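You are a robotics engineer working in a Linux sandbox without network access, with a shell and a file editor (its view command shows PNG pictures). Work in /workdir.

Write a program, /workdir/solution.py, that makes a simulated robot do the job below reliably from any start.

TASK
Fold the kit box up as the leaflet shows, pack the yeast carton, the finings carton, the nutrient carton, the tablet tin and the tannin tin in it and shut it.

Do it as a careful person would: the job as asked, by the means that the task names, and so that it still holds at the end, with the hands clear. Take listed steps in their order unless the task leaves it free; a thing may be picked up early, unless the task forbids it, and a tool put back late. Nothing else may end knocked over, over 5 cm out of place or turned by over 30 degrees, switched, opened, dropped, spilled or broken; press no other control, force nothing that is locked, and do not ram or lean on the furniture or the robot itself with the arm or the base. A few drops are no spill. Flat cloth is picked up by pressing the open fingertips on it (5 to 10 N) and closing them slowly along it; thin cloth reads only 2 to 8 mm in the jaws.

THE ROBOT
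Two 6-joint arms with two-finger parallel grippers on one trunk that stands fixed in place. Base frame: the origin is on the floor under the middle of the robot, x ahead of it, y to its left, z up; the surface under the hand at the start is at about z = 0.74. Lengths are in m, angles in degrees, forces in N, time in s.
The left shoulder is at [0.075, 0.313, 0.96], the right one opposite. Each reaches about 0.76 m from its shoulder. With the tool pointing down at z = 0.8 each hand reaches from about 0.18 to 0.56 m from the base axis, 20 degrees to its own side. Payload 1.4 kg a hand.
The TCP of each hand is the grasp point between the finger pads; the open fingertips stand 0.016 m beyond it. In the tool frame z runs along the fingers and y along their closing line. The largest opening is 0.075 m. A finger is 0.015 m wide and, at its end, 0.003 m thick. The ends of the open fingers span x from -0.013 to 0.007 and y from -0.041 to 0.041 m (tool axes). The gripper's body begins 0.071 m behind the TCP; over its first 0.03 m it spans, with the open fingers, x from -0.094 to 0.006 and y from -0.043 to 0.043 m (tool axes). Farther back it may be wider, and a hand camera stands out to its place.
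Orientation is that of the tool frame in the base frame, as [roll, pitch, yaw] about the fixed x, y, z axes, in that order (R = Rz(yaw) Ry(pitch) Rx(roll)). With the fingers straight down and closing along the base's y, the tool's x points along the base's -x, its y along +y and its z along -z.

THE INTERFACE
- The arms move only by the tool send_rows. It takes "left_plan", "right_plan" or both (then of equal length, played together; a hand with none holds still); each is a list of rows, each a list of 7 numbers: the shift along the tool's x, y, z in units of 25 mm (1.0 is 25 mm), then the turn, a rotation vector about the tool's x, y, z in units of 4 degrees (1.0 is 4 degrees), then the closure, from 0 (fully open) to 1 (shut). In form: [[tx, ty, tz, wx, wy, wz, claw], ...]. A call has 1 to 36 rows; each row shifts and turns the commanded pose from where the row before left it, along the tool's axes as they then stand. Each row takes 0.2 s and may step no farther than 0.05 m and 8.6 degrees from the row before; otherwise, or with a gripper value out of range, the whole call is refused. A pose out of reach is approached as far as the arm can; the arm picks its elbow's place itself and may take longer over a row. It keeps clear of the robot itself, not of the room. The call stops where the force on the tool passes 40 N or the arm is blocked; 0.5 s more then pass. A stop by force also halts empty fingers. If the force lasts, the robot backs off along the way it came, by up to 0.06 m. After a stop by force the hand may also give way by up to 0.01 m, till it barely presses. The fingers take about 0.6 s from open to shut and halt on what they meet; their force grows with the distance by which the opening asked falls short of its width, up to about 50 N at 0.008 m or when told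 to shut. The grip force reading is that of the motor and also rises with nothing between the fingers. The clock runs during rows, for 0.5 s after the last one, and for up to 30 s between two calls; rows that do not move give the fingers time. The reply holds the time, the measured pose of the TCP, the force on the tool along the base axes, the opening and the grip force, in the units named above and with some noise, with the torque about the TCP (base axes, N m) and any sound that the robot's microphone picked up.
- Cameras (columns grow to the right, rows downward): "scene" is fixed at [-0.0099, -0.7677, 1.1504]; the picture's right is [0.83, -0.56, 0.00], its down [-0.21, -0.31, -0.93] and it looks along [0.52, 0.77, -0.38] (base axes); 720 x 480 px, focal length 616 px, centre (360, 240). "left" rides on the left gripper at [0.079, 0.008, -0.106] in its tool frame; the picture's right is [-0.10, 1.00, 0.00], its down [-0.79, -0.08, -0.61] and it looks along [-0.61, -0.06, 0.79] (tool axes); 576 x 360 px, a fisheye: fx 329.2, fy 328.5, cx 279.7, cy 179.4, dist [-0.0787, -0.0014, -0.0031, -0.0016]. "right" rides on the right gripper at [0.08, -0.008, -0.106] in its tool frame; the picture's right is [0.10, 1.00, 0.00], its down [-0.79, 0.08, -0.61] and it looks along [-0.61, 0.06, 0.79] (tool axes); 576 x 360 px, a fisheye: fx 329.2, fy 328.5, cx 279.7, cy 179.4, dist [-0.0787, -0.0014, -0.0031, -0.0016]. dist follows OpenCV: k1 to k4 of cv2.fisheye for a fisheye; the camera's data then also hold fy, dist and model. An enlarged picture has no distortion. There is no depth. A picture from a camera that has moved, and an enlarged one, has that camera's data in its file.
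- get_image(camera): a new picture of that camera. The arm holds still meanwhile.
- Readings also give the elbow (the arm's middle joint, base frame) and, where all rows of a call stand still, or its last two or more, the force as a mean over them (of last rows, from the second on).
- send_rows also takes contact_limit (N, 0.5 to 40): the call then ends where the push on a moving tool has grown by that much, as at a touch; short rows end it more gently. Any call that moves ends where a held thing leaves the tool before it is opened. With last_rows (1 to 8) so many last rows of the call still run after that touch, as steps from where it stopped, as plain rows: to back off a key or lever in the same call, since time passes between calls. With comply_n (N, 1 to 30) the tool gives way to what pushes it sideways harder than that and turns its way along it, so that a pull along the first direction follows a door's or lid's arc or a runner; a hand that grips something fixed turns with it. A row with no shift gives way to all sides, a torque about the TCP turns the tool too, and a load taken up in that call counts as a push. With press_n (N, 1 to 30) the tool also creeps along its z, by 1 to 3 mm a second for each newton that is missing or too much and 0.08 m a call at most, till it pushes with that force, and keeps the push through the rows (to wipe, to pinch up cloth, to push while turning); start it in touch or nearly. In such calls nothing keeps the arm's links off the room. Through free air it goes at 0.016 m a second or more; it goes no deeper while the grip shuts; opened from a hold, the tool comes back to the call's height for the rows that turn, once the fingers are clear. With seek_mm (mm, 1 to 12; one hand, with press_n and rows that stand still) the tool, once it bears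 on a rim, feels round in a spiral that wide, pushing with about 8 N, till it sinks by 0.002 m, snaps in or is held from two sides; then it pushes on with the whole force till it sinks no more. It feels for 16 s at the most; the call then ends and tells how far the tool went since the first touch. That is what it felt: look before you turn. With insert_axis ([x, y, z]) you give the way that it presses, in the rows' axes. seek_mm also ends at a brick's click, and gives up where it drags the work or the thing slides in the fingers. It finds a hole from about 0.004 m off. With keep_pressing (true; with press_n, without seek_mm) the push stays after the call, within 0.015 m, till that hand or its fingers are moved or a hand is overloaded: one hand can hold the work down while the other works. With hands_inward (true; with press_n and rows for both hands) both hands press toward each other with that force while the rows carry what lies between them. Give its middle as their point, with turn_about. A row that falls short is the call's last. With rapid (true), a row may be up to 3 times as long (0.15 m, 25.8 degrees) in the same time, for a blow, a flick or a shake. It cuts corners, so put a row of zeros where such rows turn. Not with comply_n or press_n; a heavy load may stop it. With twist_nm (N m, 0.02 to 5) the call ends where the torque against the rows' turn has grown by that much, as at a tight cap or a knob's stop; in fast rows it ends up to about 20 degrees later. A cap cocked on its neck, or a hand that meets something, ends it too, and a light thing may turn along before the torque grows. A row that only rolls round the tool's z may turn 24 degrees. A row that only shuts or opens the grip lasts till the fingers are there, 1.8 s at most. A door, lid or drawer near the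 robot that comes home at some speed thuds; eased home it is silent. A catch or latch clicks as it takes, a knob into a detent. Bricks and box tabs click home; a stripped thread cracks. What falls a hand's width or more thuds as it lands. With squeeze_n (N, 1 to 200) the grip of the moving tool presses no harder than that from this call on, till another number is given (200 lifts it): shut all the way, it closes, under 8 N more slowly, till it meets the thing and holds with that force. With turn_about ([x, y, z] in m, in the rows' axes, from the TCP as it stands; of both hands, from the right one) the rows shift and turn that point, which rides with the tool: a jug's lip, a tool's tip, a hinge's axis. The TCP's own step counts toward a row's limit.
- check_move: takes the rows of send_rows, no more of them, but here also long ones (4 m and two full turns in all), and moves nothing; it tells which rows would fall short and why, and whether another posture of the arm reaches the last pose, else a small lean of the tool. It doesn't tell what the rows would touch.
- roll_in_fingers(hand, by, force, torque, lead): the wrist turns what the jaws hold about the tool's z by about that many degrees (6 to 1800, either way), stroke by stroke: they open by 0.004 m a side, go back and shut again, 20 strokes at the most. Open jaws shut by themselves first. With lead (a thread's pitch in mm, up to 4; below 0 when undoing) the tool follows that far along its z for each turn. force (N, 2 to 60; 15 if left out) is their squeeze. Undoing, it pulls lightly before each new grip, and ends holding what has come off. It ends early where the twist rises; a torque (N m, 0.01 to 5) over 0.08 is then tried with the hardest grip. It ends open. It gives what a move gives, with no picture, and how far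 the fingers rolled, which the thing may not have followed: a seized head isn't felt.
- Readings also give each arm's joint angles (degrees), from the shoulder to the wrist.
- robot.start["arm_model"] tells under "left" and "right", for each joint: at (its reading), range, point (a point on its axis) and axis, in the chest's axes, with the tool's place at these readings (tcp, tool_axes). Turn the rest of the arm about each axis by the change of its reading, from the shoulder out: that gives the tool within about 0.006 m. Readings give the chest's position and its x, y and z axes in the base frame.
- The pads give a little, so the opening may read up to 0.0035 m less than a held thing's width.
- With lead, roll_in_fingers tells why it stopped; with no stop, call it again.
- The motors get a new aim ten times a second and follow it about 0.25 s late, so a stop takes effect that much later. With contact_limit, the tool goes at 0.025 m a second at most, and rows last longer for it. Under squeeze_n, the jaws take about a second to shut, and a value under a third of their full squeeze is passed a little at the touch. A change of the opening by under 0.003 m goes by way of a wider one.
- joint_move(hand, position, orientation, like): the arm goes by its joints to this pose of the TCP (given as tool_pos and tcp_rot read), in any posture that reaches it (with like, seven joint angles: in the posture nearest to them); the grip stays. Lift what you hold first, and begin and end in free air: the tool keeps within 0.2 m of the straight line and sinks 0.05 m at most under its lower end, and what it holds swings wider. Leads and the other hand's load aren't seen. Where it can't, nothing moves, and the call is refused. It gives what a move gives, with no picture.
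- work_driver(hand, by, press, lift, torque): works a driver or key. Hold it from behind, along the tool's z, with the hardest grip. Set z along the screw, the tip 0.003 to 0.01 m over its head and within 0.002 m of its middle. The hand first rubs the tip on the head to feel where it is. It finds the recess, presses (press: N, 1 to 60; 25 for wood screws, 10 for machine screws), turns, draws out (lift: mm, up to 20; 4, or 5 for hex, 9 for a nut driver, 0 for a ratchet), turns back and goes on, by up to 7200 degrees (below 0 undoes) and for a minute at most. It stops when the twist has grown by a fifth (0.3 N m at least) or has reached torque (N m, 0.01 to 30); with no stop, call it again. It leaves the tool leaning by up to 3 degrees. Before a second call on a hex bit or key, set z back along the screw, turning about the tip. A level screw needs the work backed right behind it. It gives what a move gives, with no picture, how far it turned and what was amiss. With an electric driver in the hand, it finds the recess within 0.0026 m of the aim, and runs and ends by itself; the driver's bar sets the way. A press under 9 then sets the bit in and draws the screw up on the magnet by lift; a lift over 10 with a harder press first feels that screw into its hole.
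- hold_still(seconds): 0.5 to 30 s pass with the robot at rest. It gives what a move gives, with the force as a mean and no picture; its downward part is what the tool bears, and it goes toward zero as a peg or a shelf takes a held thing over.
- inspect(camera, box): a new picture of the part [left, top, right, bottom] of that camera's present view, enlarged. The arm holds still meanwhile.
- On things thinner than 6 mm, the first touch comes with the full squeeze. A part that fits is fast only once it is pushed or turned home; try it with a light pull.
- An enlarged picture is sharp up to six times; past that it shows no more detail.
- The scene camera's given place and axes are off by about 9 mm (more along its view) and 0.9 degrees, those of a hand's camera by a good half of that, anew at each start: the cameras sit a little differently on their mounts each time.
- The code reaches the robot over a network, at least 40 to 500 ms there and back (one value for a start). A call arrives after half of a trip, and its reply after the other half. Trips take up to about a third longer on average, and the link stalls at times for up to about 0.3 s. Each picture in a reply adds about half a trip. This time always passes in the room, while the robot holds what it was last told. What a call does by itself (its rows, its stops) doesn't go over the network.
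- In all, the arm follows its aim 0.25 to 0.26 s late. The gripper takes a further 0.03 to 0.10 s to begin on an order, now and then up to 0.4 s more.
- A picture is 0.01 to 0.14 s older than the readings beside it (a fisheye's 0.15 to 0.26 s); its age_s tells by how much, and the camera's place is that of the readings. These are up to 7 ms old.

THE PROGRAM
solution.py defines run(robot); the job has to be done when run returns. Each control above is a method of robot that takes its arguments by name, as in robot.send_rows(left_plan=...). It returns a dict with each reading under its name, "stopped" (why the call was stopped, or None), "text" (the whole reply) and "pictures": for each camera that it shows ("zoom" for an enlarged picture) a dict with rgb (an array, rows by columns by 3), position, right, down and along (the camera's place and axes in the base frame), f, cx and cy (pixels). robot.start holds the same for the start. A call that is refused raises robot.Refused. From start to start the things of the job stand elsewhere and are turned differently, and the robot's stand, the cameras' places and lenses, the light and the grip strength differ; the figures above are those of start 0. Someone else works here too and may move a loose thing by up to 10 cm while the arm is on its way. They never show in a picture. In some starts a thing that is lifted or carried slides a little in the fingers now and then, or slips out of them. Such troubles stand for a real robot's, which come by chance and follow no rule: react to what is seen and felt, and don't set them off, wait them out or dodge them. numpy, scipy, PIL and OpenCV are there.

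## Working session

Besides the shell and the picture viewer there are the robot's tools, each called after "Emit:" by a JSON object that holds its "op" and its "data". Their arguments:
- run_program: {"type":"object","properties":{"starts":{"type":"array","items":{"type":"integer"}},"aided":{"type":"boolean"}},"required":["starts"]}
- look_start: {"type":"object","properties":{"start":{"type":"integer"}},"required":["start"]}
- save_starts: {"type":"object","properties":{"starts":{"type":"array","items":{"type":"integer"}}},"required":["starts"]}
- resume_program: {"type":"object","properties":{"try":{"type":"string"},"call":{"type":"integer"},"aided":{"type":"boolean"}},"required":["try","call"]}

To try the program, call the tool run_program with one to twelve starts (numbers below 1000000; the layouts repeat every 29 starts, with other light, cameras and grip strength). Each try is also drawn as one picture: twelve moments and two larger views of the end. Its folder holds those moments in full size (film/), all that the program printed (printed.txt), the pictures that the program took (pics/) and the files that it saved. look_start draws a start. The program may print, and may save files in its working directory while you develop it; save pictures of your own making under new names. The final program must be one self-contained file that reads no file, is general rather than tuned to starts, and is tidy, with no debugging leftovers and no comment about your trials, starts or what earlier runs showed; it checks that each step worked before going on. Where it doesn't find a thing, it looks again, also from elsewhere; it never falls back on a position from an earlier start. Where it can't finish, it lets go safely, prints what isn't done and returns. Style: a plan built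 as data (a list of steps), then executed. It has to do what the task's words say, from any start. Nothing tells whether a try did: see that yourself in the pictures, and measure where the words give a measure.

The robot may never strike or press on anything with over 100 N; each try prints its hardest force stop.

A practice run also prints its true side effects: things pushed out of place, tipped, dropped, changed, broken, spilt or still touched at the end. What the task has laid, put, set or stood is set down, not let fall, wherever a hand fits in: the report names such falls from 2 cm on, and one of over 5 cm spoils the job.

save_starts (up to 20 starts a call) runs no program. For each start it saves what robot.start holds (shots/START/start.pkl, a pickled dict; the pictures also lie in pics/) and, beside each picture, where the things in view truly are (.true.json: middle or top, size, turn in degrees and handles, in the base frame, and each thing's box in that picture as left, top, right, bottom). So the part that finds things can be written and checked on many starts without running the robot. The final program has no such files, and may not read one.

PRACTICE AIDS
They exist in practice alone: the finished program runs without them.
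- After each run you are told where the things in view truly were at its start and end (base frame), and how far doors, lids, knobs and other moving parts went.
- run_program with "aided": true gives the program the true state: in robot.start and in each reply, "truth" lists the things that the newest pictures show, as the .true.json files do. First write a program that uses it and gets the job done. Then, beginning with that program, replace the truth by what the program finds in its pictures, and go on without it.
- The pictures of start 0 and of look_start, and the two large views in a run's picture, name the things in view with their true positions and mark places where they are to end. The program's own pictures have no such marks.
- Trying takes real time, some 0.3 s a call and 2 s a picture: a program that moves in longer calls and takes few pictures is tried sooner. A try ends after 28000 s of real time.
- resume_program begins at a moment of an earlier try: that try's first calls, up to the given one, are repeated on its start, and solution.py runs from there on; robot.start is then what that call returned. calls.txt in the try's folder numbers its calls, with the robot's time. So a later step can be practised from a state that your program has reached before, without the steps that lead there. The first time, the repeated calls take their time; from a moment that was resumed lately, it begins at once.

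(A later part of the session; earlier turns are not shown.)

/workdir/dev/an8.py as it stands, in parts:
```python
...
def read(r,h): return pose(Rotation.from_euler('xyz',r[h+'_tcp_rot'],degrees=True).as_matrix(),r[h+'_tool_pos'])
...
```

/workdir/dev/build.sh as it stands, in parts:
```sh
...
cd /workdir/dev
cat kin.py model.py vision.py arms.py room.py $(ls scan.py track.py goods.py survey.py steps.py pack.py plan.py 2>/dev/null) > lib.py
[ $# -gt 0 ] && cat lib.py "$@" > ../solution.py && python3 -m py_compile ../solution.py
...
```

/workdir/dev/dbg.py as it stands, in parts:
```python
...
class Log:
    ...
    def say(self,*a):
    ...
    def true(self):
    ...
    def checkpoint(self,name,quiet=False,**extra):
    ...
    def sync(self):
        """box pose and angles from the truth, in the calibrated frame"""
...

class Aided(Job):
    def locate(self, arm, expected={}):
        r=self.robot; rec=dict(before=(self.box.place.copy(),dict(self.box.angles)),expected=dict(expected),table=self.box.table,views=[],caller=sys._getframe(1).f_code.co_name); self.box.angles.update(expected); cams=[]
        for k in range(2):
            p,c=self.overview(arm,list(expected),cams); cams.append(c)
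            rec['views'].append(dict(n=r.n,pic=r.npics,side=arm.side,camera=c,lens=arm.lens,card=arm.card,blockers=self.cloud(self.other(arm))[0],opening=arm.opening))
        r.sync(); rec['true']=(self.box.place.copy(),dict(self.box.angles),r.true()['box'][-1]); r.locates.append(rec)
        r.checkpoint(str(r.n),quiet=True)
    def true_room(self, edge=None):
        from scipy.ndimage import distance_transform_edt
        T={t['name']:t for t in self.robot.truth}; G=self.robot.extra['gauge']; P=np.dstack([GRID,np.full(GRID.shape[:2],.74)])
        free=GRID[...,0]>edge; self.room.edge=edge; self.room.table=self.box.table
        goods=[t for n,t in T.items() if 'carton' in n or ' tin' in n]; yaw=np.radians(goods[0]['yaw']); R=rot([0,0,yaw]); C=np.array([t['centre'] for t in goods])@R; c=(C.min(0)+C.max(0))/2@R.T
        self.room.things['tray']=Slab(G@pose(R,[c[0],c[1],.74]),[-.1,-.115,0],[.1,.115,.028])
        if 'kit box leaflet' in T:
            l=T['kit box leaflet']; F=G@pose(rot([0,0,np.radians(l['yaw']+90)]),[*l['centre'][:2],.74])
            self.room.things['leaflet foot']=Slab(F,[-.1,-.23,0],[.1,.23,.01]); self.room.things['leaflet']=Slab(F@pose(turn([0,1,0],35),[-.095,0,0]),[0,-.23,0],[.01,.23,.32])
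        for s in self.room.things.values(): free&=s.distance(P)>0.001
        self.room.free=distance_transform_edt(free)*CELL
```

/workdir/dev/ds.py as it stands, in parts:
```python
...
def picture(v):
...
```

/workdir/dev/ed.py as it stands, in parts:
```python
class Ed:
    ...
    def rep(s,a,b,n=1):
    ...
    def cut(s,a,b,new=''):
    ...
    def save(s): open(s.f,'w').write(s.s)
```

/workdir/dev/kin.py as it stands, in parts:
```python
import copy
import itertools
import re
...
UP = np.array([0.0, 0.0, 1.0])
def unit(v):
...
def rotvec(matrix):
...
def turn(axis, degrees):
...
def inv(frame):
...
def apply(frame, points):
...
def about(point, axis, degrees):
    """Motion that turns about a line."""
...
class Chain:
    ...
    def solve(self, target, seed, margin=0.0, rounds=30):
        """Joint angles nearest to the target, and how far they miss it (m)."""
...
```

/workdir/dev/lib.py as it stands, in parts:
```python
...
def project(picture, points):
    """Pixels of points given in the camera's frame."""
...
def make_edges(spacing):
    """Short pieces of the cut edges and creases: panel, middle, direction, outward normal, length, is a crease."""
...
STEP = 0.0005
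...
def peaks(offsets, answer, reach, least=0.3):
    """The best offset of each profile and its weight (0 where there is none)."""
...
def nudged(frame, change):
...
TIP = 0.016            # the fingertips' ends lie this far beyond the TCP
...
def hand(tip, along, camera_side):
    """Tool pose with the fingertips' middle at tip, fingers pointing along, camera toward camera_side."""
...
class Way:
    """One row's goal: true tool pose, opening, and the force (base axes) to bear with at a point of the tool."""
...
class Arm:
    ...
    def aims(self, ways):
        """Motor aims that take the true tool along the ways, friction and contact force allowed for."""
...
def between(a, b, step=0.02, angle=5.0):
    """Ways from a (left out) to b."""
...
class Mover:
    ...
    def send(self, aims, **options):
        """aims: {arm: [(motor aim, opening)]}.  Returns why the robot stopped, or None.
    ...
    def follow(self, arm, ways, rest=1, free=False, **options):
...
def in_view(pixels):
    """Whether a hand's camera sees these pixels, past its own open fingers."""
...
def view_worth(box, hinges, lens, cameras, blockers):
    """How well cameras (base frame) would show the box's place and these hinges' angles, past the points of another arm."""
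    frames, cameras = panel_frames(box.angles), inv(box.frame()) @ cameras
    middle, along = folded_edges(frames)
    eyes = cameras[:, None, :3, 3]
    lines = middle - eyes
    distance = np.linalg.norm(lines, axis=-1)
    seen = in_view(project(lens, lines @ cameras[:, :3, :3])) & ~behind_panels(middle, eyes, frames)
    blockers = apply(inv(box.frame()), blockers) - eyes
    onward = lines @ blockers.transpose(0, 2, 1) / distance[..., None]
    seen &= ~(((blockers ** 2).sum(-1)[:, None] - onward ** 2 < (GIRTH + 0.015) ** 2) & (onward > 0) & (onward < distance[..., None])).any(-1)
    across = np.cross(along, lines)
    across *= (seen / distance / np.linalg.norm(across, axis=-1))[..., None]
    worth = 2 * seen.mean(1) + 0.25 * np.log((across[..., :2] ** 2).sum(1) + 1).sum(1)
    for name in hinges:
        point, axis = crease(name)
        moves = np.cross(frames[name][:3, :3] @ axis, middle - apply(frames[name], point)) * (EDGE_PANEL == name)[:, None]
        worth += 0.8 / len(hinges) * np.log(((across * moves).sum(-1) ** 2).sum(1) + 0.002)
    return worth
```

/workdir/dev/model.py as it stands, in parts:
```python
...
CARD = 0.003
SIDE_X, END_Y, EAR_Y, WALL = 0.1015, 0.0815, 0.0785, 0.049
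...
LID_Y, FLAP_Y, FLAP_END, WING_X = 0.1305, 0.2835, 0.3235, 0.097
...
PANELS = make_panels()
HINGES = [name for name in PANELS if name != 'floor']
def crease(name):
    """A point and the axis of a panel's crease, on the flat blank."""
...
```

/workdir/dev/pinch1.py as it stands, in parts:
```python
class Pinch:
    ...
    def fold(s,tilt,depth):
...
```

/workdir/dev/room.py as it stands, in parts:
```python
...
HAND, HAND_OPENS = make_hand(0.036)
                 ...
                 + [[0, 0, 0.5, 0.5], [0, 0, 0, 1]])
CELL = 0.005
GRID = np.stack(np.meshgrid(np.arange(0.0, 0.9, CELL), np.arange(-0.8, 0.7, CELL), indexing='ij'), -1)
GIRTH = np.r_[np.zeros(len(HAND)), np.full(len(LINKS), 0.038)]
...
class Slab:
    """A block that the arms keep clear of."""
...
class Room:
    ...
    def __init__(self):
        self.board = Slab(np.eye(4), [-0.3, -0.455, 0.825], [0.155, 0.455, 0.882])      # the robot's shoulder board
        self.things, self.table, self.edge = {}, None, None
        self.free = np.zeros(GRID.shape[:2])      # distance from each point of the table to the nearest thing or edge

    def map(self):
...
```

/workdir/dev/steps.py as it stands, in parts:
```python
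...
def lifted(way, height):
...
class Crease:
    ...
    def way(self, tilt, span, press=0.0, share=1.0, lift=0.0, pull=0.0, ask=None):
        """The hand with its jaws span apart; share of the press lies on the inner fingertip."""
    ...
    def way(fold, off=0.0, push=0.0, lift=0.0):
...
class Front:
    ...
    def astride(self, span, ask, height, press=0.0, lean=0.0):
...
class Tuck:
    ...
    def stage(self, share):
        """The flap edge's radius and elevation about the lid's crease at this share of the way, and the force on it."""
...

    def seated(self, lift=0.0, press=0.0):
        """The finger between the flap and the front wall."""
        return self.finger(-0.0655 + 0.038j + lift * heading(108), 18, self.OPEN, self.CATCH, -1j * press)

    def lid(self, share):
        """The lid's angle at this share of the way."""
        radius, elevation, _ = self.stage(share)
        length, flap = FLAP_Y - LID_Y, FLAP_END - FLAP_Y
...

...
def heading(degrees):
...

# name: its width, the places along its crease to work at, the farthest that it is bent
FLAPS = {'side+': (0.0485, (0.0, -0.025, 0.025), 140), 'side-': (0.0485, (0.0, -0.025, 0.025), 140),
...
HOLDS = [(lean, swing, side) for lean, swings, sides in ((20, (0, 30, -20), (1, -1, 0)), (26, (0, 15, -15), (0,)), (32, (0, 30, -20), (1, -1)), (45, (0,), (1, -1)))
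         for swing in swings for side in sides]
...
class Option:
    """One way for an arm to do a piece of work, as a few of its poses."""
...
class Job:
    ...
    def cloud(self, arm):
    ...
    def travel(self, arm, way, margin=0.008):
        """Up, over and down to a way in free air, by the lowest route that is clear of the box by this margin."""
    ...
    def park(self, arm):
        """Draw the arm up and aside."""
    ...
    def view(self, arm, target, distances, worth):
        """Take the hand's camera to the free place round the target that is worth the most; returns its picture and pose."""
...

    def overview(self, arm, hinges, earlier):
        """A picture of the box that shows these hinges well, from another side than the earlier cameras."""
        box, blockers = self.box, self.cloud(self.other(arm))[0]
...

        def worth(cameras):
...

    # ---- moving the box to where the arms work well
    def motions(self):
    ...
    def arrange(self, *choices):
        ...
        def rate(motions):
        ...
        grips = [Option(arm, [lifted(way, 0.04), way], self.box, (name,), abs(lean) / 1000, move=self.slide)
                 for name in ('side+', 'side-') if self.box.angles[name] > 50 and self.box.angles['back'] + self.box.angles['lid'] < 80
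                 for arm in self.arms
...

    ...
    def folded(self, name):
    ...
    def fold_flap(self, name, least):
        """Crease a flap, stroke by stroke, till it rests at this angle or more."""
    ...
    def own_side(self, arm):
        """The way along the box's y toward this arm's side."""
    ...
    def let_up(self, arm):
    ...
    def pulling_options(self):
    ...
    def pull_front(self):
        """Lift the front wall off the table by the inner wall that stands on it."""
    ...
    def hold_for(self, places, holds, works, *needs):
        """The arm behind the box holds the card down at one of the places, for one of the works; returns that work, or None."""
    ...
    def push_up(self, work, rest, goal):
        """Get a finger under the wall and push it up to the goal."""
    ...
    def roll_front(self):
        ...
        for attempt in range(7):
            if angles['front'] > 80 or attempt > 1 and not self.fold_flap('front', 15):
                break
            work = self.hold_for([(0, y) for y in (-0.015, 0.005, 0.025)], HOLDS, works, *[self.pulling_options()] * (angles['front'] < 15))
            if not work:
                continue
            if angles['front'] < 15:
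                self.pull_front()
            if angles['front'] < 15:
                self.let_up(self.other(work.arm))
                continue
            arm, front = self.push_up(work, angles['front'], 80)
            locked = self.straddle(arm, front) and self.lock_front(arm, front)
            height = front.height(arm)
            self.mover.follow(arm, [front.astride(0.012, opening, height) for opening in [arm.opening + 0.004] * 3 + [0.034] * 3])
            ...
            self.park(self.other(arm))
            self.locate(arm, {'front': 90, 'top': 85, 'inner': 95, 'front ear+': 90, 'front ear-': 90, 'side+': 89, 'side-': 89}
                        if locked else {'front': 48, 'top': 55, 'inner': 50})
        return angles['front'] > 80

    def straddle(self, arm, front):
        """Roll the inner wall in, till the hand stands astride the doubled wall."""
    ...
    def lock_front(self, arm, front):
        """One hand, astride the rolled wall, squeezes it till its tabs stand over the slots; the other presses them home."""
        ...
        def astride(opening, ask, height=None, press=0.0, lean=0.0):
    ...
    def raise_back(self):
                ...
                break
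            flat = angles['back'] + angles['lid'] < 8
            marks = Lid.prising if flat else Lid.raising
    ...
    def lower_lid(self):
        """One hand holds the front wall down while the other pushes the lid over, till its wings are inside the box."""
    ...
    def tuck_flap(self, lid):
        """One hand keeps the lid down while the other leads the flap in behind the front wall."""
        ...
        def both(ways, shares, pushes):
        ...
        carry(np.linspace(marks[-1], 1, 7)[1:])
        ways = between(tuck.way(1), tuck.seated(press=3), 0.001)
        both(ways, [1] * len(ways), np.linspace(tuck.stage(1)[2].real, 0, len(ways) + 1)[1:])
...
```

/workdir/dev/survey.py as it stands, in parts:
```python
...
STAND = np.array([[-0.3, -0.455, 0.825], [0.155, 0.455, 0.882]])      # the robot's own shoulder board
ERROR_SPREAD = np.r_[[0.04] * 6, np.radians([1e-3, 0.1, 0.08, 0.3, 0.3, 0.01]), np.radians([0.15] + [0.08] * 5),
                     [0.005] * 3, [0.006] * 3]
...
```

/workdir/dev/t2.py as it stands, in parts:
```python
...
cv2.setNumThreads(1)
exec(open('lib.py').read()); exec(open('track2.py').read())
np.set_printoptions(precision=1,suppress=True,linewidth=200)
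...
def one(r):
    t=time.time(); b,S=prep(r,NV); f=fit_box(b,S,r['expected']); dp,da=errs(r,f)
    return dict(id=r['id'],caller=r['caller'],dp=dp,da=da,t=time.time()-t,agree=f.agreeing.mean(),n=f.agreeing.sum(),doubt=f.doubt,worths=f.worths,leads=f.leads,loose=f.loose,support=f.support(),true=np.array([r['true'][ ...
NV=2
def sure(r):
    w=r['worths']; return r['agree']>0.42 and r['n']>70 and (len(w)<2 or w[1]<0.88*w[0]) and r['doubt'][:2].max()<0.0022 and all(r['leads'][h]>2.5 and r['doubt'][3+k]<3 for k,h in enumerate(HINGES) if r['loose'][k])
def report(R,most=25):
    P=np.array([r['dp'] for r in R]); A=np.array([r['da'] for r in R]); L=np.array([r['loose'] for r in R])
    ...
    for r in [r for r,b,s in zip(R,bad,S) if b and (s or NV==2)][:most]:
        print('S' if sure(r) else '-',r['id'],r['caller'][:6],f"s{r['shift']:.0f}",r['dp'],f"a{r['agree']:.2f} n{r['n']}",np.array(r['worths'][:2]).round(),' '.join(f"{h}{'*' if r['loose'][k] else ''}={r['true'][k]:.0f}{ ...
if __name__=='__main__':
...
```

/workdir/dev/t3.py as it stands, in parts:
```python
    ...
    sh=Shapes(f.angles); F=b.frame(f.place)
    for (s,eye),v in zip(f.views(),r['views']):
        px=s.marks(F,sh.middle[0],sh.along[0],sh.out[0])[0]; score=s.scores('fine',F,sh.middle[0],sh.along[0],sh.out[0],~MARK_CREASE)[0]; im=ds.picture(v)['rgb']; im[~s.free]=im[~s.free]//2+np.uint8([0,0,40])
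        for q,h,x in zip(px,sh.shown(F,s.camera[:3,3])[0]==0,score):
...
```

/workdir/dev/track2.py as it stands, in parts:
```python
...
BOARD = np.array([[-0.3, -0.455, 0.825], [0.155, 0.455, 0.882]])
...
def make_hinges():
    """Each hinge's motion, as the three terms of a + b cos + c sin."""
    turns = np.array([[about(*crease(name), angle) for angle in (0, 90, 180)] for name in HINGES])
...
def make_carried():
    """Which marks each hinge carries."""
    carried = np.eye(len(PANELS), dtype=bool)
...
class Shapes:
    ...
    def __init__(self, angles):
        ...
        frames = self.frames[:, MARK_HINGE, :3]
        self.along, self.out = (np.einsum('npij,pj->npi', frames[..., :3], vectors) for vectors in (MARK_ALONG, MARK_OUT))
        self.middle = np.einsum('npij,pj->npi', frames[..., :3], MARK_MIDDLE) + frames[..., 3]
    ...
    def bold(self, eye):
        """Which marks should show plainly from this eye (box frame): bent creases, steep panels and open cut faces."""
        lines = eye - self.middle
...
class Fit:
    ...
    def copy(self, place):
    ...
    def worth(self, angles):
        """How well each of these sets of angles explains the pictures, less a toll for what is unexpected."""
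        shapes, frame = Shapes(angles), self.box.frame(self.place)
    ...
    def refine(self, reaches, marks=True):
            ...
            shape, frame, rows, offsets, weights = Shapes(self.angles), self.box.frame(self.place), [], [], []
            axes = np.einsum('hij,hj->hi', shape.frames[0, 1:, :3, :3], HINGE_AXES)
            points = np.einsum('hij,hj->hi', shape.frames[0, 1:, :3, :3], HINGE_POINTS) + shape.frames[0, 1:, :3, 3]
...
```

View /workdir/pics/m.png

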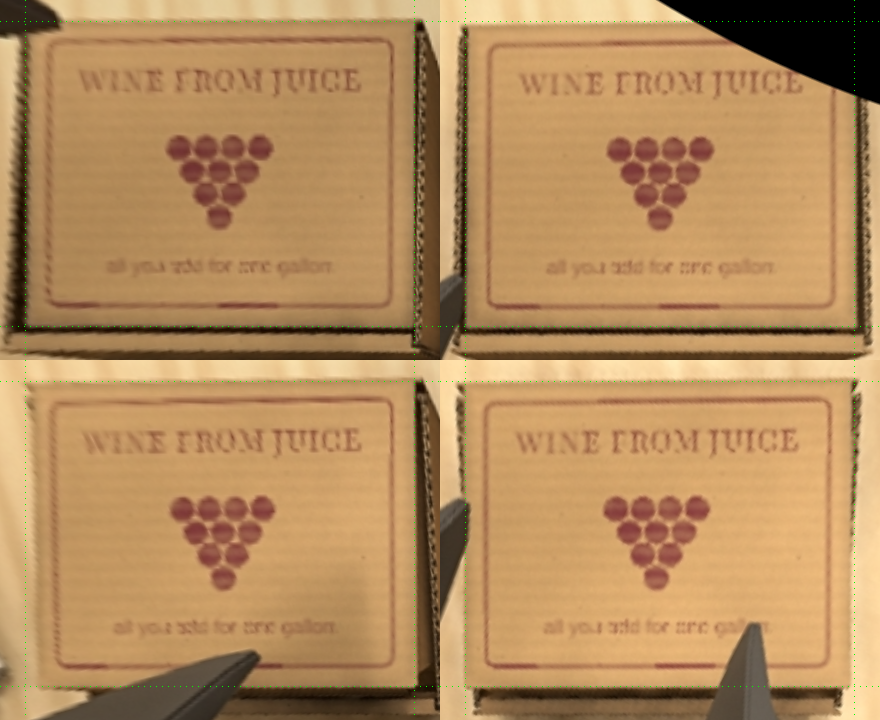

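```bash
cd /workdir/dev; cat > track.py <<'EOF'


# ---------------------------------------------------------------- following the box as it is folded
def make_marks():
    """Points along the cut edges, the creases and the line printed round the lid: as make_edges, and whether they are print."""
    corners = np.array([(-0.0865, 0.141), (-0.0865, 0.273), (0.0865, 0.273), (0.0865, 0.141)])
    printed = [('lid', [*(a + (b - a) * share), CARD / 2], [*unit(b - a), 0], np.cross(UP, [*unit(b - a), 0]), 0.0, True)
               for a, b in zip(corners, np.roll(corners, -1, 0)) for share in np.linspace(0.07, 0.93, 12)]
    columns = [np.concatenate([edges, lines]) for edges, lines in zip(make_edges(0.011), zip(*printed))]
    return np.array([list(PANELS).index(name) for name in columns[0]]), *columns[1:4], columns[5], columns[4] == 0


def make_bounds(outline):
    hull = cv2.convexHull(np.float32(outline))[:, 0].astype(float)
    sides = np.roll(hull, -1, 0) - hull
    normals = sides[:, ::-1] * [1, -1] / np.linalg.norm(sides, axis=1)[:, None]
    normals *= np.sign(((hull - hull.mean(0)) * normals).sum(1))[:, None]
    return normals, (hull * normals).sum(1)


def make_hinge_terms():
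    """Each hinge's motion, as the three terms of a + b cos + c sin."""
    turns = np.array([[about(*crease(name), angle) for angle in (0, 90, 180)] for name in HINGES])
    middle = (turns[:, 0] + turns[:, 2]) / 2
    return middle, turns[:, 0] - middle, turns[:, 1] - middle


def make_carried():
    """Which marks each hinge carries."""
    carried = np.eye(len(PANELS), dtype=bool)
    for panel in range(len(PANELS) - 1, 0, -1):
        carried[PARENTS[panel]] |= carried[panel]
    return carried[1:, MARK_PANEL]


def make_filters():
    """For each direction of an edge: filters for a step in brightness, a dark line and a step in redness."""
    y, x = np.mgrid[-12:13, -12:13]
    filters = []
    for angle in np.arange(DIRECTIONS) * np.pi / DIRECTIONS:
        along, across = x * np.cos(angle) + y * np.sin(angle), y * np.cos(angle) - x * np.sin(angle)
        sharp, broad, faint = (np.exp(-0.5 * ((across / a) ** 2 + (along / b) ** 2)) for a, b in ((1.1, 4), (1.6, 4), (2.0, 6)))
        line = broad * (across ** 2 - (broad * across ** 2).sum() / broad.sum())
        filters.append([np.float32(2 * kernel / np.abs(kernel).sum() / plain)
                        for kernel, plain in ((sharp * across, 0.1), (line, 0.07), (faint * across, 0.025))])
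    return filters


DIRECTIONS = 12
CHAINS = (('front', 'top'), ('back', 'lid'))
PARENTS = np.array([0] + [list(PANELS).index(PANELS[name][0]) for name in HINGES])
MARK_PANEL, MARK_MIDDLE, MARK_ALONG, MARK_OUT, MARK_LINE, MARK_PRINT = make_marks()
BOUNDS = {name: make_bounds(panel[3]) for name, panel in PANELS.items()}
HINGE_POINTS, HINGE_AXES = (np.array(part) for part in zip(*map(crease, HINGES)))
HINGE_TERMS, CARRIED, FILTERS = make_hinge_terms(), make_carried(), make_filters()


def place_gap(move):
    """The length of a change (x, y, yaw) of the box's place, as its edges feel it."""
    return np.linalg.norm(move * (1, 1, 0.15), axis=-1)


class Shapes:
    """A batch of guesses at the fold angles, with the marks as they then stand (box frame)."""

    def __init__(self, angles):
        self.angles = np.atleast_2d(angles)
        radians = np.radians(self.angles)[..., None, None]
        turns = HINGE_TERMS[0] + HINGE_TERMS[1] * np.cos(radians) + HINGE_TERMS[2] * np.sin(radians)
        self.frames = np.tile(np.eye(4), (len(self.angles), len(PANELS), 1, 1))
        for panel in range(1, len(PANELS)):
            self.frames[:, panel] = self.frames[:, PARENTS[panel]] @ turns[:, panel - 1]
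        frames = self.frames[:, MARK_PANEL, :3]
        self.along, self.out = (np.einsum('npij,pj->npi', frames[..., :3], vectors) for vectors in (MARK_ALONG, MARK_OUT))
        self.middle = np.einsum('npij,pj->npi', frames[..., :3], MARK_MIDDLE) + frames[..., 3]
        self.normal, self.fold = frames[..., 2], self.angles[:, MARK_PANEL - 1] * (MARK_LINE & ~MARK_PRINT)

    def shown(self, frame, eyes):
        """How much each mark counts from these eyes (base frame): nothing behind a panel or the robot, less on a panel seen edge-on."""
        eyes, (edge, width, height) = np.reshape(eyes, (-1, 1, 3)), BOARD[1]
        lines = apply(frame, self.middle) - eyes
        hidden = (edge - eyes[..., 0]) * lines[..., 2] < (height + 0.01 - eyes[..., 2]) * lines[..., 0]
        hidden &= (eyes[..., 0] < edge) & (np.abs(eyes[..., 1]) < width + 0.05)
        lines = -lines @ frame[:3, :3]
        length = np.linalg.norm(lines, axis=-1)
        for panel, name in enumerate(PANELS):
            own = self.frames[:, panel, :3]
            if name == 'top' or own[:, 2, 2].min() > 0.999 and own[:, 2, 3].max() < 0.003:
                continue
            point, line = (self.middle - own[:, None, :, 3]) @ own[..., :3], lines @ own[..., :3]
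            share = (CARD / 2 - point[..., 2]) / (line[..., 2] + 1e-12)
            normals, reach = BOUNDS[name]
            crossing = (point[..., :2] + share[..., None] * line[..., :2]) @ normals.T - reach
            hidden |= (share * length > 0.005) & (share < 1) & (crossing < 0.001).all(-1)
        facing = (lines * self.normal).sum(-1) / length
        return ~(hidden | MARK_PRINT & (facing > -0.2)) * np.clip(np.abs(facing) / 0.2, 0.7, 1)

    def bold(self, eye):
        """Which marks should show plainly from this eye (box frame): bent creases, steep panels and open cut faces."""
        lines = eye - self.middle
        open_face = (lines * self.out).sum(-1) > 0.25 * np.linalg.norm(lines, axis=-1)
        slit = (self.middle[..., 2] < 0.005) & (np.abs(MARK_MIDDLE[:, 0]) < 0.106) & (np.abs(MARK_MIDDLE[:, 1]) < 0.14)
        return np.where(MARK_LINE, self.fold > 35, open_face & ~slit | (self.normal[..., 2] < 0.7))

    def swings(self):
        """How each mark of the first guess moves, for each degree of each hinge."""
        frames = self.frames[0, 1:, :3]
        axes, points = (np.einsum('hij,hj->hi', frames[..., :3], vectors) for vectors in (HINGE_AXES, HINGE_POINTS))
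        return np.radians(np.cross(axes, self.middle[0, :, None] - points - frames[..., 3])) * CARRIED.T[..., None]


def view_worth(box, hinges, lens, cameras, blockers):
    """How well cameras (base frame) would show the box's place and these hinges' angles, past the points of another arm."""
    shape, use = Shapes([box.angles[name] for name in HINGES]), slice(None, None, 2)
    seen, cameras = shape.shown(box.frame(), cameras[:, :3, 3])[:, use] > 0, inv(box.frame()) @ cameras
    eyes = cameras[:, None, :3, 3]
    lines = shape.middle[0, use] - eyes
    distance = np.linalg.norm(lines, axis=-1)
    seen &= in_view(project(lens, lines @ cameras[:, :3, :3]))
    blockers = apply(inv(box.frame()), blockers) - eyes
    onward = lines @ blockers.transpose(0, 2, 1) / distance[..., None]
    seen &= ~(((blockers ** 2).sum(-1)[:, None] - onward ** 2 < (GIRTH + 0.015) ** 2) & (onward > 0) & (onward < distance[..., None])).any(-1)
    across = np.cross(shape.along[0, use], lines)
    across *= (seen / distance / np.linalg.norm(across, axis=-1))[..., None]
    worth = 2 * seen.mean(1) + 0.25 * np.log((across[..., :2] ** 2).sum(1) + 1).sum(1)
    for name in hinges:
        moves = np.degrees(shape.swings()[use, HINGES.index(name)])
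        worth += 0.8 / len(hinges) * np.log(((across * moves).sum(-1) ** 2).sum(1) + 0.002)
    return worth


class Sighting:
    """A hand camera's picture, as maps of how plainly an edge of each direction shows; own and other are points on the two arms."""

    def __init__(self, picture, camera, own, other):
        self.lens, self.camera = picture, camera
        logs = np.log(picture['rgb'].astype(np.float32) + 6)
        light, redness = logs.mean(2), logs[..., 0] + 0.45 * logs[..., 2] - 1.45 * logs[..., 1]
        self.step, self.line, self.rim = (np.array([cv2.filter2D(image, -1, kernels[k]) for kernels in FILTERS])
                                          for k, image in enumerate((light, light, redness)))
        robot, other = np.zeros(light.shape, np.uint8), apply(inv(camera), other)
        for finger in (own[:len(HAND)][HAND_OPENS[:, 1] * side > 0] for side in (1, -1)):
            cv2.fillConvexPoly(robot, cv2.convexHull(np.int32(project(picture, apply(inv(camera), finger)))), 1)
        for pixel, point, girth in zip(project(picture, other), other, GIRTH):
            if np.abs(pixel).max() < 2000:
                cv2.circle(robot, tuple(map(int, pixel)), int(picture['f'] * max(girth, 0.016) / np.linalg.norm(point)), 1, -1)
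        self.free = cv2.dilate(robot, np.ones((15, 15), np.uint8)) == 0
        self.free[:4] = self.free[300:] = self.free[:, :4] = self.free[:, -4:] = False
        plain = np.maximum(np.abs(self.step), self.line)
        layers = np.concatenate([plain, np.maximum(plain, self.rim), np.maximum(plain, -self.rim)])
        self.fine, self.coarse = (np.array([self.spread(layer, size, blur) for layer in layers]) for size, blur in ((3, 0.8), (5, 1.3)))

    def spread(self, layer, size, blur):
        """A layer at half size, widened to forgive small misses, less what the clutter round each spot would give."""
        def widened(image, width):
            return cv2.dilate(image, np.ones((width, width), np.uint8))
        layer, free = widened(layer, 2)[1::2, 1::2] ** 2, self.free[::2, ::2]
        layer = free * layer / (layer + 1)
        layer = cv2.GaussianBlur((widened(layer, size) + widened(layer, size - 2)) / 2, (0, 0), blur)
        return free * (layer - 0.8 * cv2.blur(layer, (21, 21)) - 0.05)

    def cells(self, pixels):
        u, v = np.moveaxis(np.clip(pixels, 0, np.subtract(self.free.shape[::-1], 1)).astype(int), -1, 0)
        return v, u

    def marks(self, back, middle, along, out):
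        """For marks, carried by back into the camera's frame: their cells, their direction, on which side the card lies, and their size."""
        middle, along = apply(back, middle), along @ back[:3, :3].T
        pixels = project(self.lens, middle)
        tangent = project(self.lens, middle + 0.001 * along) - pixels
        direction = np.rint(np.arctan2(tangent[..., 1], tangent[..., 0]) * DIRECTIONS / np.pi).astype(int) % (2 * DIRECTIONS)
        side = ((np.cross(along, out @ back[:3, :3].T) * middle).sum(-1) > 0) == (direction < DIRECTIONS)
        return self.cells(pixels), direction % DIRECTIONS, side, np.minimum(np.hypot(tangent[..., 0], tangent[..., 1]), 1.0)

    def scores(self, maps, back, middle, along, out, cut):
        """How much the picture speaks for each mark, and how much that counts."""
        (v, u), direction, side, size = self.marks(back, middle, along, out)
        return maps[direction + DIRECTIONS * cut * (1 + side), v // 2, u // 2], size * self.free[v, u]

    def measure(self, frame, camera, shape, reach):
        """Where the edges show: which marks, the ways across them, how far off they lie and how plainly they show."""
        back = inv(camera) @ frame
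        cells, direction, side, size = self.marks(back, shape.middle[0], shape.along[0], shape.out[0])
        use = np.flatnonzero(self.free[cells] & (shape.shown(frame, camera[:3, 3])[0] > 0) & (size > 0.35))
        middle, out, normal, lines = shape.middle[0, use], shape.out[0, use], shape.normal[0, use], MARK_LINE[use]
        sight = middle - inv(back)[:3, 3]
        across = np.cross(shape.along[0, use], sight)
        across *= (np.where((across * out).sum(1) < 0, -1, 1) / np.linalg.norm(across, axis=1))[:, None]
        corner = normal - np.tan(np.radians(np.minimum(shape.fold[0, use], 100)) / 2)[:, None] * out
        rim = CARD / 2 * np.where(lines, -np.sign((sight * normal).sum(1)) * (across * corner).sum(1), np.abs((across * normal).sum(1)))
        offsets = np.arange(-reach - STEP, reach + 1.5 * STEP, STEP)

        def profile(layers, shift):
            points = middle[:, None] + (offsets + shift[:, None])[..., None] * across[:, None]
            return layers[(direction[use, None], *self.cells(project(self.lens, apply(back, points))))]
        answer = (np.abs(profile(self.step, rim)) + np.maximum(0, profile(self.line, rim * lines))
                  + np.maximum(0, profile(self.rim, rim) * (np.where(side[use], -1, 1) * ~lines)[:, None]))
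        offset, weight = peaks(offsets, gaussian_filter1d(np.sqrt(answer + 0.01), 1.0, mode='nearest') / 1.6, reach, 0.4)
        return use, across, offset, weight ** 2


class Fit:
    """A guess at the box's place and angles, improved against some sightings; worked names the hinges that may have gone far."""

    def __init__(self, box, sightings, worked, move=0.0):
        self.box, self.sightings, self.cameras = box, sightings, [sighting.camera for sighting in sightings]
        self.place, self.angles = box.place + move, np.array([box.angles[name] for name in HINGES], float)
        self.worked = [name for name in HINGES if name in worked and name not in box.fixed]
        self.expected, self.loose = self.angles.copy(), np.isin(HINGES, self.worked)
        self.steady = ~CARRIED[self.loose].any(0)
        self.agreement, self.doubt, self.leads = 0.0, None, {}

    def moves(self, reach, turned, step):
        """Likely changes of the place, by all marks and by those that the work has not moved."""
        shape, grid = Shapes(self.angles), np.arange(-reach, reach + 1e-6, step)
        shifts = np.array([(x, y, 0) for x in grid for y in grid if np.hypot(x, y) < 1.1 * reach])
        yaws = np.radians(np.arange(-turned, turned + 0.1, 3))
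        scores = np.zeros((2, len(yaws), len(shifts)))
        for sighting in self.sightings:
            shown = shape.shown(self.box.frame(), sighting.camera[:3, 3])[0]
            use = np.flatnonzero(shown)[::2]
            for k, yaw in enumerate(yaws):
                frame = self.box.frame(self.place + (0, 0, yaw))
                each, size = sighting.scores(sighting.coarse, inv(sighting.camera) @ frame, shape.middle[0, use] + (shifts @ frame[:3, :3])[:, None],
                                             shape.along[0, use], shape.out[0, use], ~MARK_LINE[use])
                scores[:, k] += each * size @ shown[use], each * size @ (shown * self.steady)[use]
        moves, found = (shifts + yaws[:, None, None] * UP).reshape(-1, 3), []
        for score in scores.reshape(2, -1) - 25 * place_gap(moves):
            top = score.max()
            for _ in range(3):
                move = moves[score.argmax()]
                if score.max() >= top - 0.2 * abs(top) and all(place_gap(move - other) > 0.009 for other in found):
                    found.append(move)
                score[place_gap(moves - move) < 0.014] = -np.inf
        return found

    def worth(self, angles):
        """How well each of these sets of angles explains the pictures, less a toll for what is unexpected."""
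        shapes, frame = Shapes(angles), self.box.frame(self.place)
        total = -np.abs(shapes.angles - self.expected) @ np.where(self.loose, 0.04, 0.12) - 50 * place_gap(self.place - self.box.place)
        for sighting, camera in zip(self.sightings, self.cameras):
            back = inv(camera) @ frame
            each, size = sighting.scores(sighting.fine, back, shapes.middle, shapes.along, shapes.out, ~MARK_LINE)
            odds = np.where(shapes.bold(inv(back)[:3, 3]), np.clip(2.2 * (each - 0.17), -0.45, 0.6), np.clip(2.8 * (each - 0.04), -0.3, 0.4))
            total += (odds * size * shapes.shown(frame, camera[:3, 3])).sum(1)
        return total

    def scan(self, name, against=None):
        """Try one hinge through its range, turning another back by as much; returns the best angle's lead over its rivals."""
        k = HINGES.index(name)
        values = np.r_[self.angles[k], np.arange(0, 190, 3) - self.box.angles['inner'] if name == 'top' else np.arange(-3, 136, 3)]
        angles = np.tile(self.angles, (len(values), 1))
        angles[:, k] = values
        if against:
            other = HINGES.index(against)
            angles[:, other] -= values - self.angles[k]
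            angles = angles[angles[:, other] >= min(-6, self.angles[other])]
        worth = self.worth(angles)
        self.angles = angles[np.argmax(worth)]
        return worth.max() - worth[np.abs(angles[:, k] - self.angles[k]) > 10].max(initial=0)

    def refine(self, reaches, marks):
        """Least squares on the edges found near these marks; each camera may be a little off."""
        count, start = 3 + len(HINGES), np.r_[self.place, self.angles]
        moved = self.loose | (np.abs(self.angles - self.expected) > 4)
        spread = np.select([np.isin(HINGES, list(self.box.fixed)), moved, self.expected < 3], [0.1, 15, 0.7], 4)
        spread = np.r_[0.02, 0.02, 0.15, spread, np.tile(np.repeat([0.0015, 0.005], 3), len(self.sightings))]
        for reach in reaches:
            shape, frame, parts, nudges = Shapes(self.angles), self.box.frame(self.place), [], []
            for k, (sighting, camera) in enumerate(zip(self.sightings, self.cameras)):
                use, across, offset, weight = sighting.measure(frame, camera, shape, reach)
                middle, outward, rows = apply(frame, shape.middle[0, use]), across @ frame[:3, :3].T, np.zeros((len(use), len(spread)))
                rows[:, :count] = np.c_[outward[:, :2], np.cross(middle - frame[:3, 3], outward)[:, 2], (shape.swings()[use] * across[:, None]).sum(-1)]
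                rows[:, count + 6 * k:count + 6 * k + 6] = -np.c_[outward, np.cross(middle - camera[:3, 3], outward)]
                parts.append((rows * spread, offset, weight * marks[use]))
                nudges += [(camera - sighting.camera)[:3, 3], rotvec(camera[:3, :3] @ sighting.camera[:3, :3].T)]
            rows, offsets, weights = (np.concatenate(part) for part in zip(*parts))
            off, change = np.hstack([np.r_[self.place, self.angles] - start, *nudges]) / spread, np.zeros(len(spread))
            for _ in range(4):
                trust = weights / (1 + ((offsets - rows @ change) / (0.35 * reach)) ** 2) / 0.0018 ** 2
                normal = rows.T @ (trust[:, None] * rows) + np.eye(len(spread))
                change = np.linalg.solve(normal, rows.T @ (trust * offsets) - off)
            self.agreement = ((np.abs(offsets - rows @ change) < 0.0015) & (weights > 0)).sum() / max(len(weights), 200)
            self.doubt, change = np.sqrt(np.diag(np.linalg.inv(normal))) * spread, change * spread
            self.place, self.angles = self.place + change[:3], self.angles + change[3:count]
            self.cameras = [nudged(camera, nudge) for camera, nudge in zip(self.cameras, change[count:].reshape(-1, 6))]

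    def settle(self):
        """Find the worked hinges' angles at this place; returns the fit's worth."""
        self.refine((0.006, 0.004), self.steady)
        for name in self.worked:
            self.scan(name)
        for name, child in CHAINS:
            for step in ((name, child), (child,), (name,)) if name in self.worked and child in self.worked else ():
                self.scan(*step)
        self.refine((0.004, 0.003), MARK_PANEL >= 0)
        return self.worth(self.angles)[0]

    def review(self):
        """Try every hinge that stands or was worked, as the hands may have met more than they meant to."""
        names = [name for name in HINGES if name in self.worked or self.box.angles[name] > 8 and name not in self.box.fixed]
        for _ in range(2):
            before = self.angles
            self.leads = {name: self.scan(name) for name in names}
            for pair in CHAINS:
                if set(pair) <= set(names) and set(pair) & set(self.worked):
                    self.scan(*pair)
            if np.abs(self.angles - before).max() < 4:
                self.angles = before
                break
            self.refine((0.004, 0.003), MARK_PANEL >= 0)

    def doubtful(self):
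        """The hinges that should be looked at again."""
        changed = np.abs(self.angles - self.expected) > 8
        return [name for k, name in enumerate(HINGES) if name in self.leads and (self.loose[k] or changed[k])
                and (self.leads[name] < (2.5 if self.loose[k] else 8) or self.doubt[3 + k] > 3)]


def fit_box(box, sightings, worked):
    """The best fit to the sightings, and whether its place is sure; the box is sought farther off if it is not near its last place."""
    fits = []
    for search in ((0.045, 12, 0.005), (0.126, 39, 0.006)):
        fits += [(fit.settle(), fit) for fit in (Fit(box, sightings, worked, move) for move in Fit(box, sightings, worked).moves(*search))]
        worth, best = max(fits, key=lambda pair: pair[0])
        if best.agreement > 0.36:
            break
    rival = max([other for other, fit in fits if place_gap(fit.place - best.place) > 0.006], default=0)
    best.review()
    return best, best.agreement > 0.39 and rival < 0.88 * worth and best.doubt[:2].max() < 0.002
EOF
cat > e9.py <<'EOF'
from ed import Ed
e=Ed('kin.py'); e.rep("import copy\n","import copy\n"); e.save()
e=Ed('room.py')
e.rep("CELL = 0.005\n","BOARD = np.array([[-0.3, -0.455, 0.825], [0.155, 0.455, 0.882]])      # the robot's own shoulder board\nCELL = 0.005\n")
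e.rep("Slab(np.eye(4), [-0.3, -0.455, 0.825], [0.155, 0.455, 0.882])      # the robot's shoulder board","Slab(np.eye(4), *BOARD)"); e.save()
e=Ed('survey.py'); e.cut("STAND = ","ERROR_SPREAD").rep("STAND[","BOARD[",0); e.save()
e=Ed('steps.py')
e.cut("    def overview(self","    # ---- moving the box",'''    def sight(self, arm, hinges, earlier):
        """A sighting of the box that shows these hinges well, from another side than the earlier ones."""
        box, blockers = self.box, self.cloud(self.other(arm))[0]
        middles = [apply(box.panel(name), [*np.mean(PANELS[name][3], 0), 0]) for name in hinges or ['floor']]
        target = 0.6 * np.mean(middles, 0) + 0.4 * apply(box.frame(), [0, 0, 0.02])

        def worth(cameras):
            apart = [np.linalg.norm(cameras[:, :3, 3] - sighting.camera[:3, 3], axis=1) for sighting in earlier]
            return view_worth(box, hinges, arm.lens, cameras, blockers) + 7 * np.min(apart + [np.full(len(cameras), 0.22)], 0)
        return Sighting(*self.view(arm, target, (0.27, 0.33), worth), self.cloud(arm)[0], blockers)

    def locate(self, arm, expected=()):
        """Look at the box from two or more places, till its place and its angles are sure; expected holds those just worked on."""
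        box, sightings = self.box, []
        box.angles.update(expected)
        before, hinges = copy.deepcopy(box), [name for name in expected if name not in box.fixed]
        for count in range(1, 6):
            sightings.append(self.sight(arm, hinges, sightings))
            if count > 1:
                fit, sure = fit_box(before, sightings, expected)
                box.place = fit.place
                box.angles.update(zip(HINGES, fit.angles))
                self.robot.say('fit', fit.agreement, sure, fit.doubtful())
                hinges = fit.doubtful() or hinges
                if sure and not fit.doubtful() or count > 3 and fit.agreement > 0.33:
                    break

''')
e.rep('''            self.locate(arm, {'front': 90, 'top': 85, 'inner': 95, 'front ear+': 90, 'front ear-': 90, 'side+': 89, 'side-': 89}
                        if locked else {'front': 48, 'top': 55, 'inner': 50})
        return angles['front'] > 80
''','''            if locked:
                self.box.fixed |= {'front', 'top', 'front ear+', 'front ear-'}
            self.locate(arm, ROLLED if locked else {'front': 48, 'top': 55, 'inner': 50})
        return self.mover.clicks >= 2 and angles['front'] > 80
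''')
e.rep('''            if angles['front'] > 80 or attempt > 1 and not self.fold_flap('front', 15):
                break
            work = self.hold_for([(0, y) for y in (-0.015, 0.005, 0.025)], HOLDS, works, *[self.pulling_options()] * (angles['front'] < 15))
            if not work:
                continue
            if angles['front'] < 15:
                self.pull_front()
            if angles['front'] < 15:
                self.let_up(self.other(work.arm))
                continue
            arm, front = self.push_up(work, angles['front'], 80)
            locked = self.straddle(arm, front) and self.lock_front(arm, front)
''','''            if 'front' in self.box.fixed or attempt > 2 and not self.fold_flap('front', 15):
                break
            work = self.hold_for([(0, y) for y in (-0.015, 0.005, 0.025)], HOLDS, works, *[self.pulling_options()] * (angles['front'] < 15))
            if not work:
                continue
            if angles['front'] < 15:
                self.pull_front()
            if angles['front'] < 15:
                self.let_up(self.other(work.arm))
                continue
            arm, front = work.arm, work.how['front']
            if angles['front'] > 78 and self.folded('top') > 155:
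                self.travel(arm, front.astride(0.018, 0.04, 0.075))
                self.mover.line(arm, front.astride(0.018, 0.04, 0.02), 0.01)
                locked = self.lock_front(arm, front)
            else:
                self.mover.clicks = 0
                self.push_up(work, angles['front'], 80)
                locked = self.straddle(arm, front) and self.lock_front(arm, front)
''')
e.rep("        return self.mover.clicks >= 2 and angles['front'] > 80\n","        return 'front' in self.box.fixed\n")
e.rep("# name: its width, the places","ROLLED = {'front': 90, 'top': 88, 'inner': 92, 'front ear+': 90, 'front ear-': 90, 'side+': 89, 'side-': 89}\n# name: its width, the places")
# tuck
e.cut("    def seated(self","    def lid(self, share)",'''    def seated(self, depth, pull=0.0):
        """The finger lies on the front wall's inner edge, between it and the flap, and reaches this far past that edge."""
        point = -0.0725 + 0.052j + 0.003 * heading(28) + depth * heading(-62)
        return self.finger(point, 28, self.OPEN, 0.0, pull * heading(118))

''')
e.cut("        ways = between(tuck.way(1), tuck.seated(press=3), 0.001)",None,'''        ways = between(tuck.way(1), tuck.seated(0.02), 0.002)
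        both(ways, [1] * len(ways), np.linspace(tuck.stage(1)[2].real, 0, len(ways) + 1)[1:])
        mover.follow(other, [lid.way(90, 78, radius, off=off) for radius, off in ((lid.NEAR, 0.003), (lid.NEAR, 0.012), (0.07, 0.02), (lid.TOP, 0.015))])
        mover.follow(other, [lid.way(90, angle, lid.TOP, push) for angle, push in ((76, 0), (78, 1), (80, 3), (81, 5))], rest=2)
        steps = ((0.017, 2, 82, 5), (0.013, 3, 83, 5), (0.008, 3, 84, 5), (0.002, 3, 84, 6), (-0.005, 2, 85, 6), (-0.015, 0, 85, 6), (-0.04, 0, 85, 6))
        mover.send({arm: arm.aims([tuck.seated(depth, pull) for depth, pull, _, _ in steps + steps[-1:]]),
                    other: other.aims([lid.way(90, angle, lid.TOP, push) for _, _, angle, push in steps + steps[-1:]])})
        mover.follow(other, [lid.way(90, angle, lid.TOP, push) for angle, push in ((87, 8), (89, 11), (90, 14))], rest=3)
        mover.follow(other, [lid.way(90, 90, lid.TOP, push) for push in (9, 4, 0)])
        self.let_up(other)

    def press_lid(self):
        """Press the tucked lid home, near its front edge; returns the arm that did it."""
        def options():
            top = apply(self.box.panel('lid'), [0, FLAP_Y - 0.025, 0])
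            return [Option(arm, [lifted(way, 0.02), way], self.box, PANELS, lean / 1000)
                    for arm, lean, yaw, side in itertools.product(self.arms, (0, 20, 35), range(0, 360, 45), (1, -1))
                    for slant in [turn(UP, yaw) @ turn([1, 0, 0], lean)] for way in [Way(hand(top, slant @ -UP, slant @ [side, 0, 0]), 0.0)]]
        option = self.best(options())
        arm, (above, way) = option.arm, option.ways
        self.park(self.other(arm))
        self.travel(arm, above)
        down = Way(lifted(way, self.box.table + WALL + CARD - apply(way.tool, [0, 0, TIP])[2]).tool, 0.0, -6 * UP)
        self.mover.follow(arm, between(above, down, 0.005) + [Way(down.tool, 0.0, -press * UP) for press in (10, 14)], rest=3)
        self.mover.follow(arm, [down])
        self.let_up(arm)
        return arm

    def lid_angle(self):
        return self.box.angles['back'] + self.box.angles['lid']

    def shut_lid(self):
        """Lower the lid, tuck its flap in and press it home."""
        box, pressed = self.box, False
        pusher = self.left if self.own_side(self.left) > 0 else self.right
        for _ in range(9):
            if self.lid_angle() > 176 and pressed:
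                return True
            pressed = self.lid_angle() > 160
            if pressed:
                self.locate(self.press_lid(), SHUT)
                continue
            lid = self.lower_lid()
            if lid:
                self.tuck_flap(lid)
            else:
                self.let_up(pusher)
            box.angles.update(back=60, lid=60)
            self.park(pusher)
            self.locate(self.other(pusher), SHUT if lid else {'back': 50, 'lid': 30})
        return False
''')
e.rep("# name: its width, the places","SHUT = {'back': 88, 'lid': 92}\n# name: its width, the places")
e.rep("self.box.angles['back'] + self.box.angles['lid'] < 80","self.lid_angle() < 80").rep("flat = angles['back'] + angles['lid'] < 8","flat = self.lid_angle() < 8")
e.save()
e=Ed('t2.py')
e.rep("; exec(open('track2.py').read())","")
e.rep("f=fit_box(b,S,r['expected']); dp","f,ok=fit_box(b,S,r['expected']); dp")
e.cut("    return dict(id","NV=2",'''    return dict(id=r['id'],caller=r['caller'],dp=dp,da=da,t=time.time()-t,agree=f.agreement,doubt=f.doubt,leads=f.leads,loose=f.loose,sure=ok and not f.doubtful(),ok=ok,dbt=f.doubtful(),true=np.array([r['true'][1][h] for h in HINGES]),shift=np.linalg.norm((r['true'][0]-r['before'][0])[:2])*1000)
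''')
e.cut("def sure(r)","def report","def sure(r): return r['sure']\n")
e.rep(" n{r['n']}\",np.array(r['worths'][:2]).round(),","\",").rep(",{r['support'][0][k]:.0f},{r['support'][1][k]:.2f}","")
e.save()
e=Ed('dbg.py')
e.cut("class Aided(Job):","    def true_room",'''class Aided(Job):
    """the tracker, watched by the truth (if there is any)"""
    def sight(self, arm, hinges, earlier):
        s=Job.sight(self,arm,hinges,earlier); r=self.robot
        self.rec['views'].append(dict(n=r.n,pic=r.npics,side=arm.side,camera=s.camera,lens=arm.lens,card=arm.card,blockers=self.cloud(self.other(arm))[0],opening=arm.opening)); return s
    def locate(self, arm, expected={}):
        r=self.robot; box=self.box; rec=self.rec=dict(before=(box.place.copy(),dict(box.angles)),expected=dict(expected),fixed=set(box.fixed),table=box.table,views=[],caller=sys._getframe(1).f_code.co_name)
        if r.r.__class__.__name__=='Mock': box.angles.update(expected); self.sight(arm,list(expected),[]); return
        Job.locate(self,arm,expected); mine=rec['fit']=(box.place.copy(),dict(box.angles))
        if r.truth:
            r.sync(); rec['true']=(box.place.copy(),dict(box.angles),r.true()['box'][-1]); dp=mine[0]-box.place; dp[2]=(dp[2]+np.pi)%(2*np.pi)-np.pi
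            da={h:mine[1][h]-box.angles[h] for h in HINGES}; da['top']+=da.pop('inner'); da={h:round(v) for h,v in da.items() if abs(v)>4 and h not in box.fixed}
            gross=np.hypot(*dp[:2])>.012 or abs(dp[2])>.08 or any(abs(v)>20 for v in da.values())
            r.say('GROSS' if gross else 'err',np.round(dp*[1000,1000,57.3]).astype(int),da or '')
            if gross: print('GROSS',r.n,rec['caller'],np.round(dp*[1000,1000,57.3]),da)
            else: box.place=mine[0].copy(); box.angles.update(mine[1])
        else: r.say('box',np.round(box.place*[1000,1000,57.3]).astype(int),{h:round(v) for h,v in box.angles.items() if abs(v)>3})
        r.locates.append(rec); r.checkpoint(str(r.n),quiet=True)
''')
e.save()
EOF
python3 e9.py; ./build.sh; sed -i "s/f=fit_box(b,S,r\['expected'\]);/f,_=fit_box(b,S,r['expected']);/; s/for (s,eye),v in zip(f.views(),r\['views'\]):/for s,cam,v in zip(S,f.cameras,r['views']):/; s/px=s.marks(F,sh.middle\[0\],sh.along\[0\],sh.out\[0\])\[0\]; score=s.scores('fine',F,sh.middle\[0\],sh.along\[0\],sh.out\[0\],~MARK_CREASE)\[0\]/px=project(s.lens,apply(inv(cam)@F,sh.middle[0])); score=s.scores(s.fine,inv(cam)@F,sh.middle[0],sh.along[0],sh.out[0],~MARK_LINE)[0]/" t3.py; time python3 t2.py 1
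```

```text
n 418 bad 8 t 1.22 pos [1.5 2.8] yaw [0.3 0.7] agree [30.7 39.9 45.2 55.5]
front:-0.3±0.5 top:-0.9±1.9 back:0.3±1.6 lid:-0.8±1.3 flap:-0.9±1.1 side+:-0.7±2.0 front ear+:0.0±0.7 back ear+:0.1±1.3 wing+:0.2±1.7 side-:-0.7±1.1 front ear-:0.1±0.6 back ear-:0.4±0.7 wing-:-0.5±2.7
sure 0.93 bad&sure 2 pos [1.5 2.7 4.1] ang [0.8 2.4 5.7]
- 072s0#5 fold_f s0 [3.7 4.1 0.3] a0.30 side-*=0+20(15.0,L0.4)
- 072s0#7 fold_f s0 [5.1 2.  0.2] a0.21 side-*=0+20(15.0,L0.4)
- 073s10#6 fold_f s45 [7.8 1.7 1.5] a0.21 
- 073s13#66 lower_ s0 [ 1.  -4.2  0.2] a0.46 flap*=83-27(1.5,L2.2)
- 073s13#67 shut_l s46 [1.8 1.1 0.3] a0.42 back ear-=91-16(3.2,L0.8)
S 073s3#66 arrang s21 [1.4 1.5 0.1] a0.57 flap=70-10(4.0,L1.2)
- 073s7#37 roll_f s17 [ 1.1 -0.2  0.6] a0.34 front ear-=73-14(4.0,L1.4)
S 073s7#46 arrang s43 [ 8.7  2.5 -0.1] a0.50 
real	4m16.551s
user	7m43.842s
sys	0m13.349s
```

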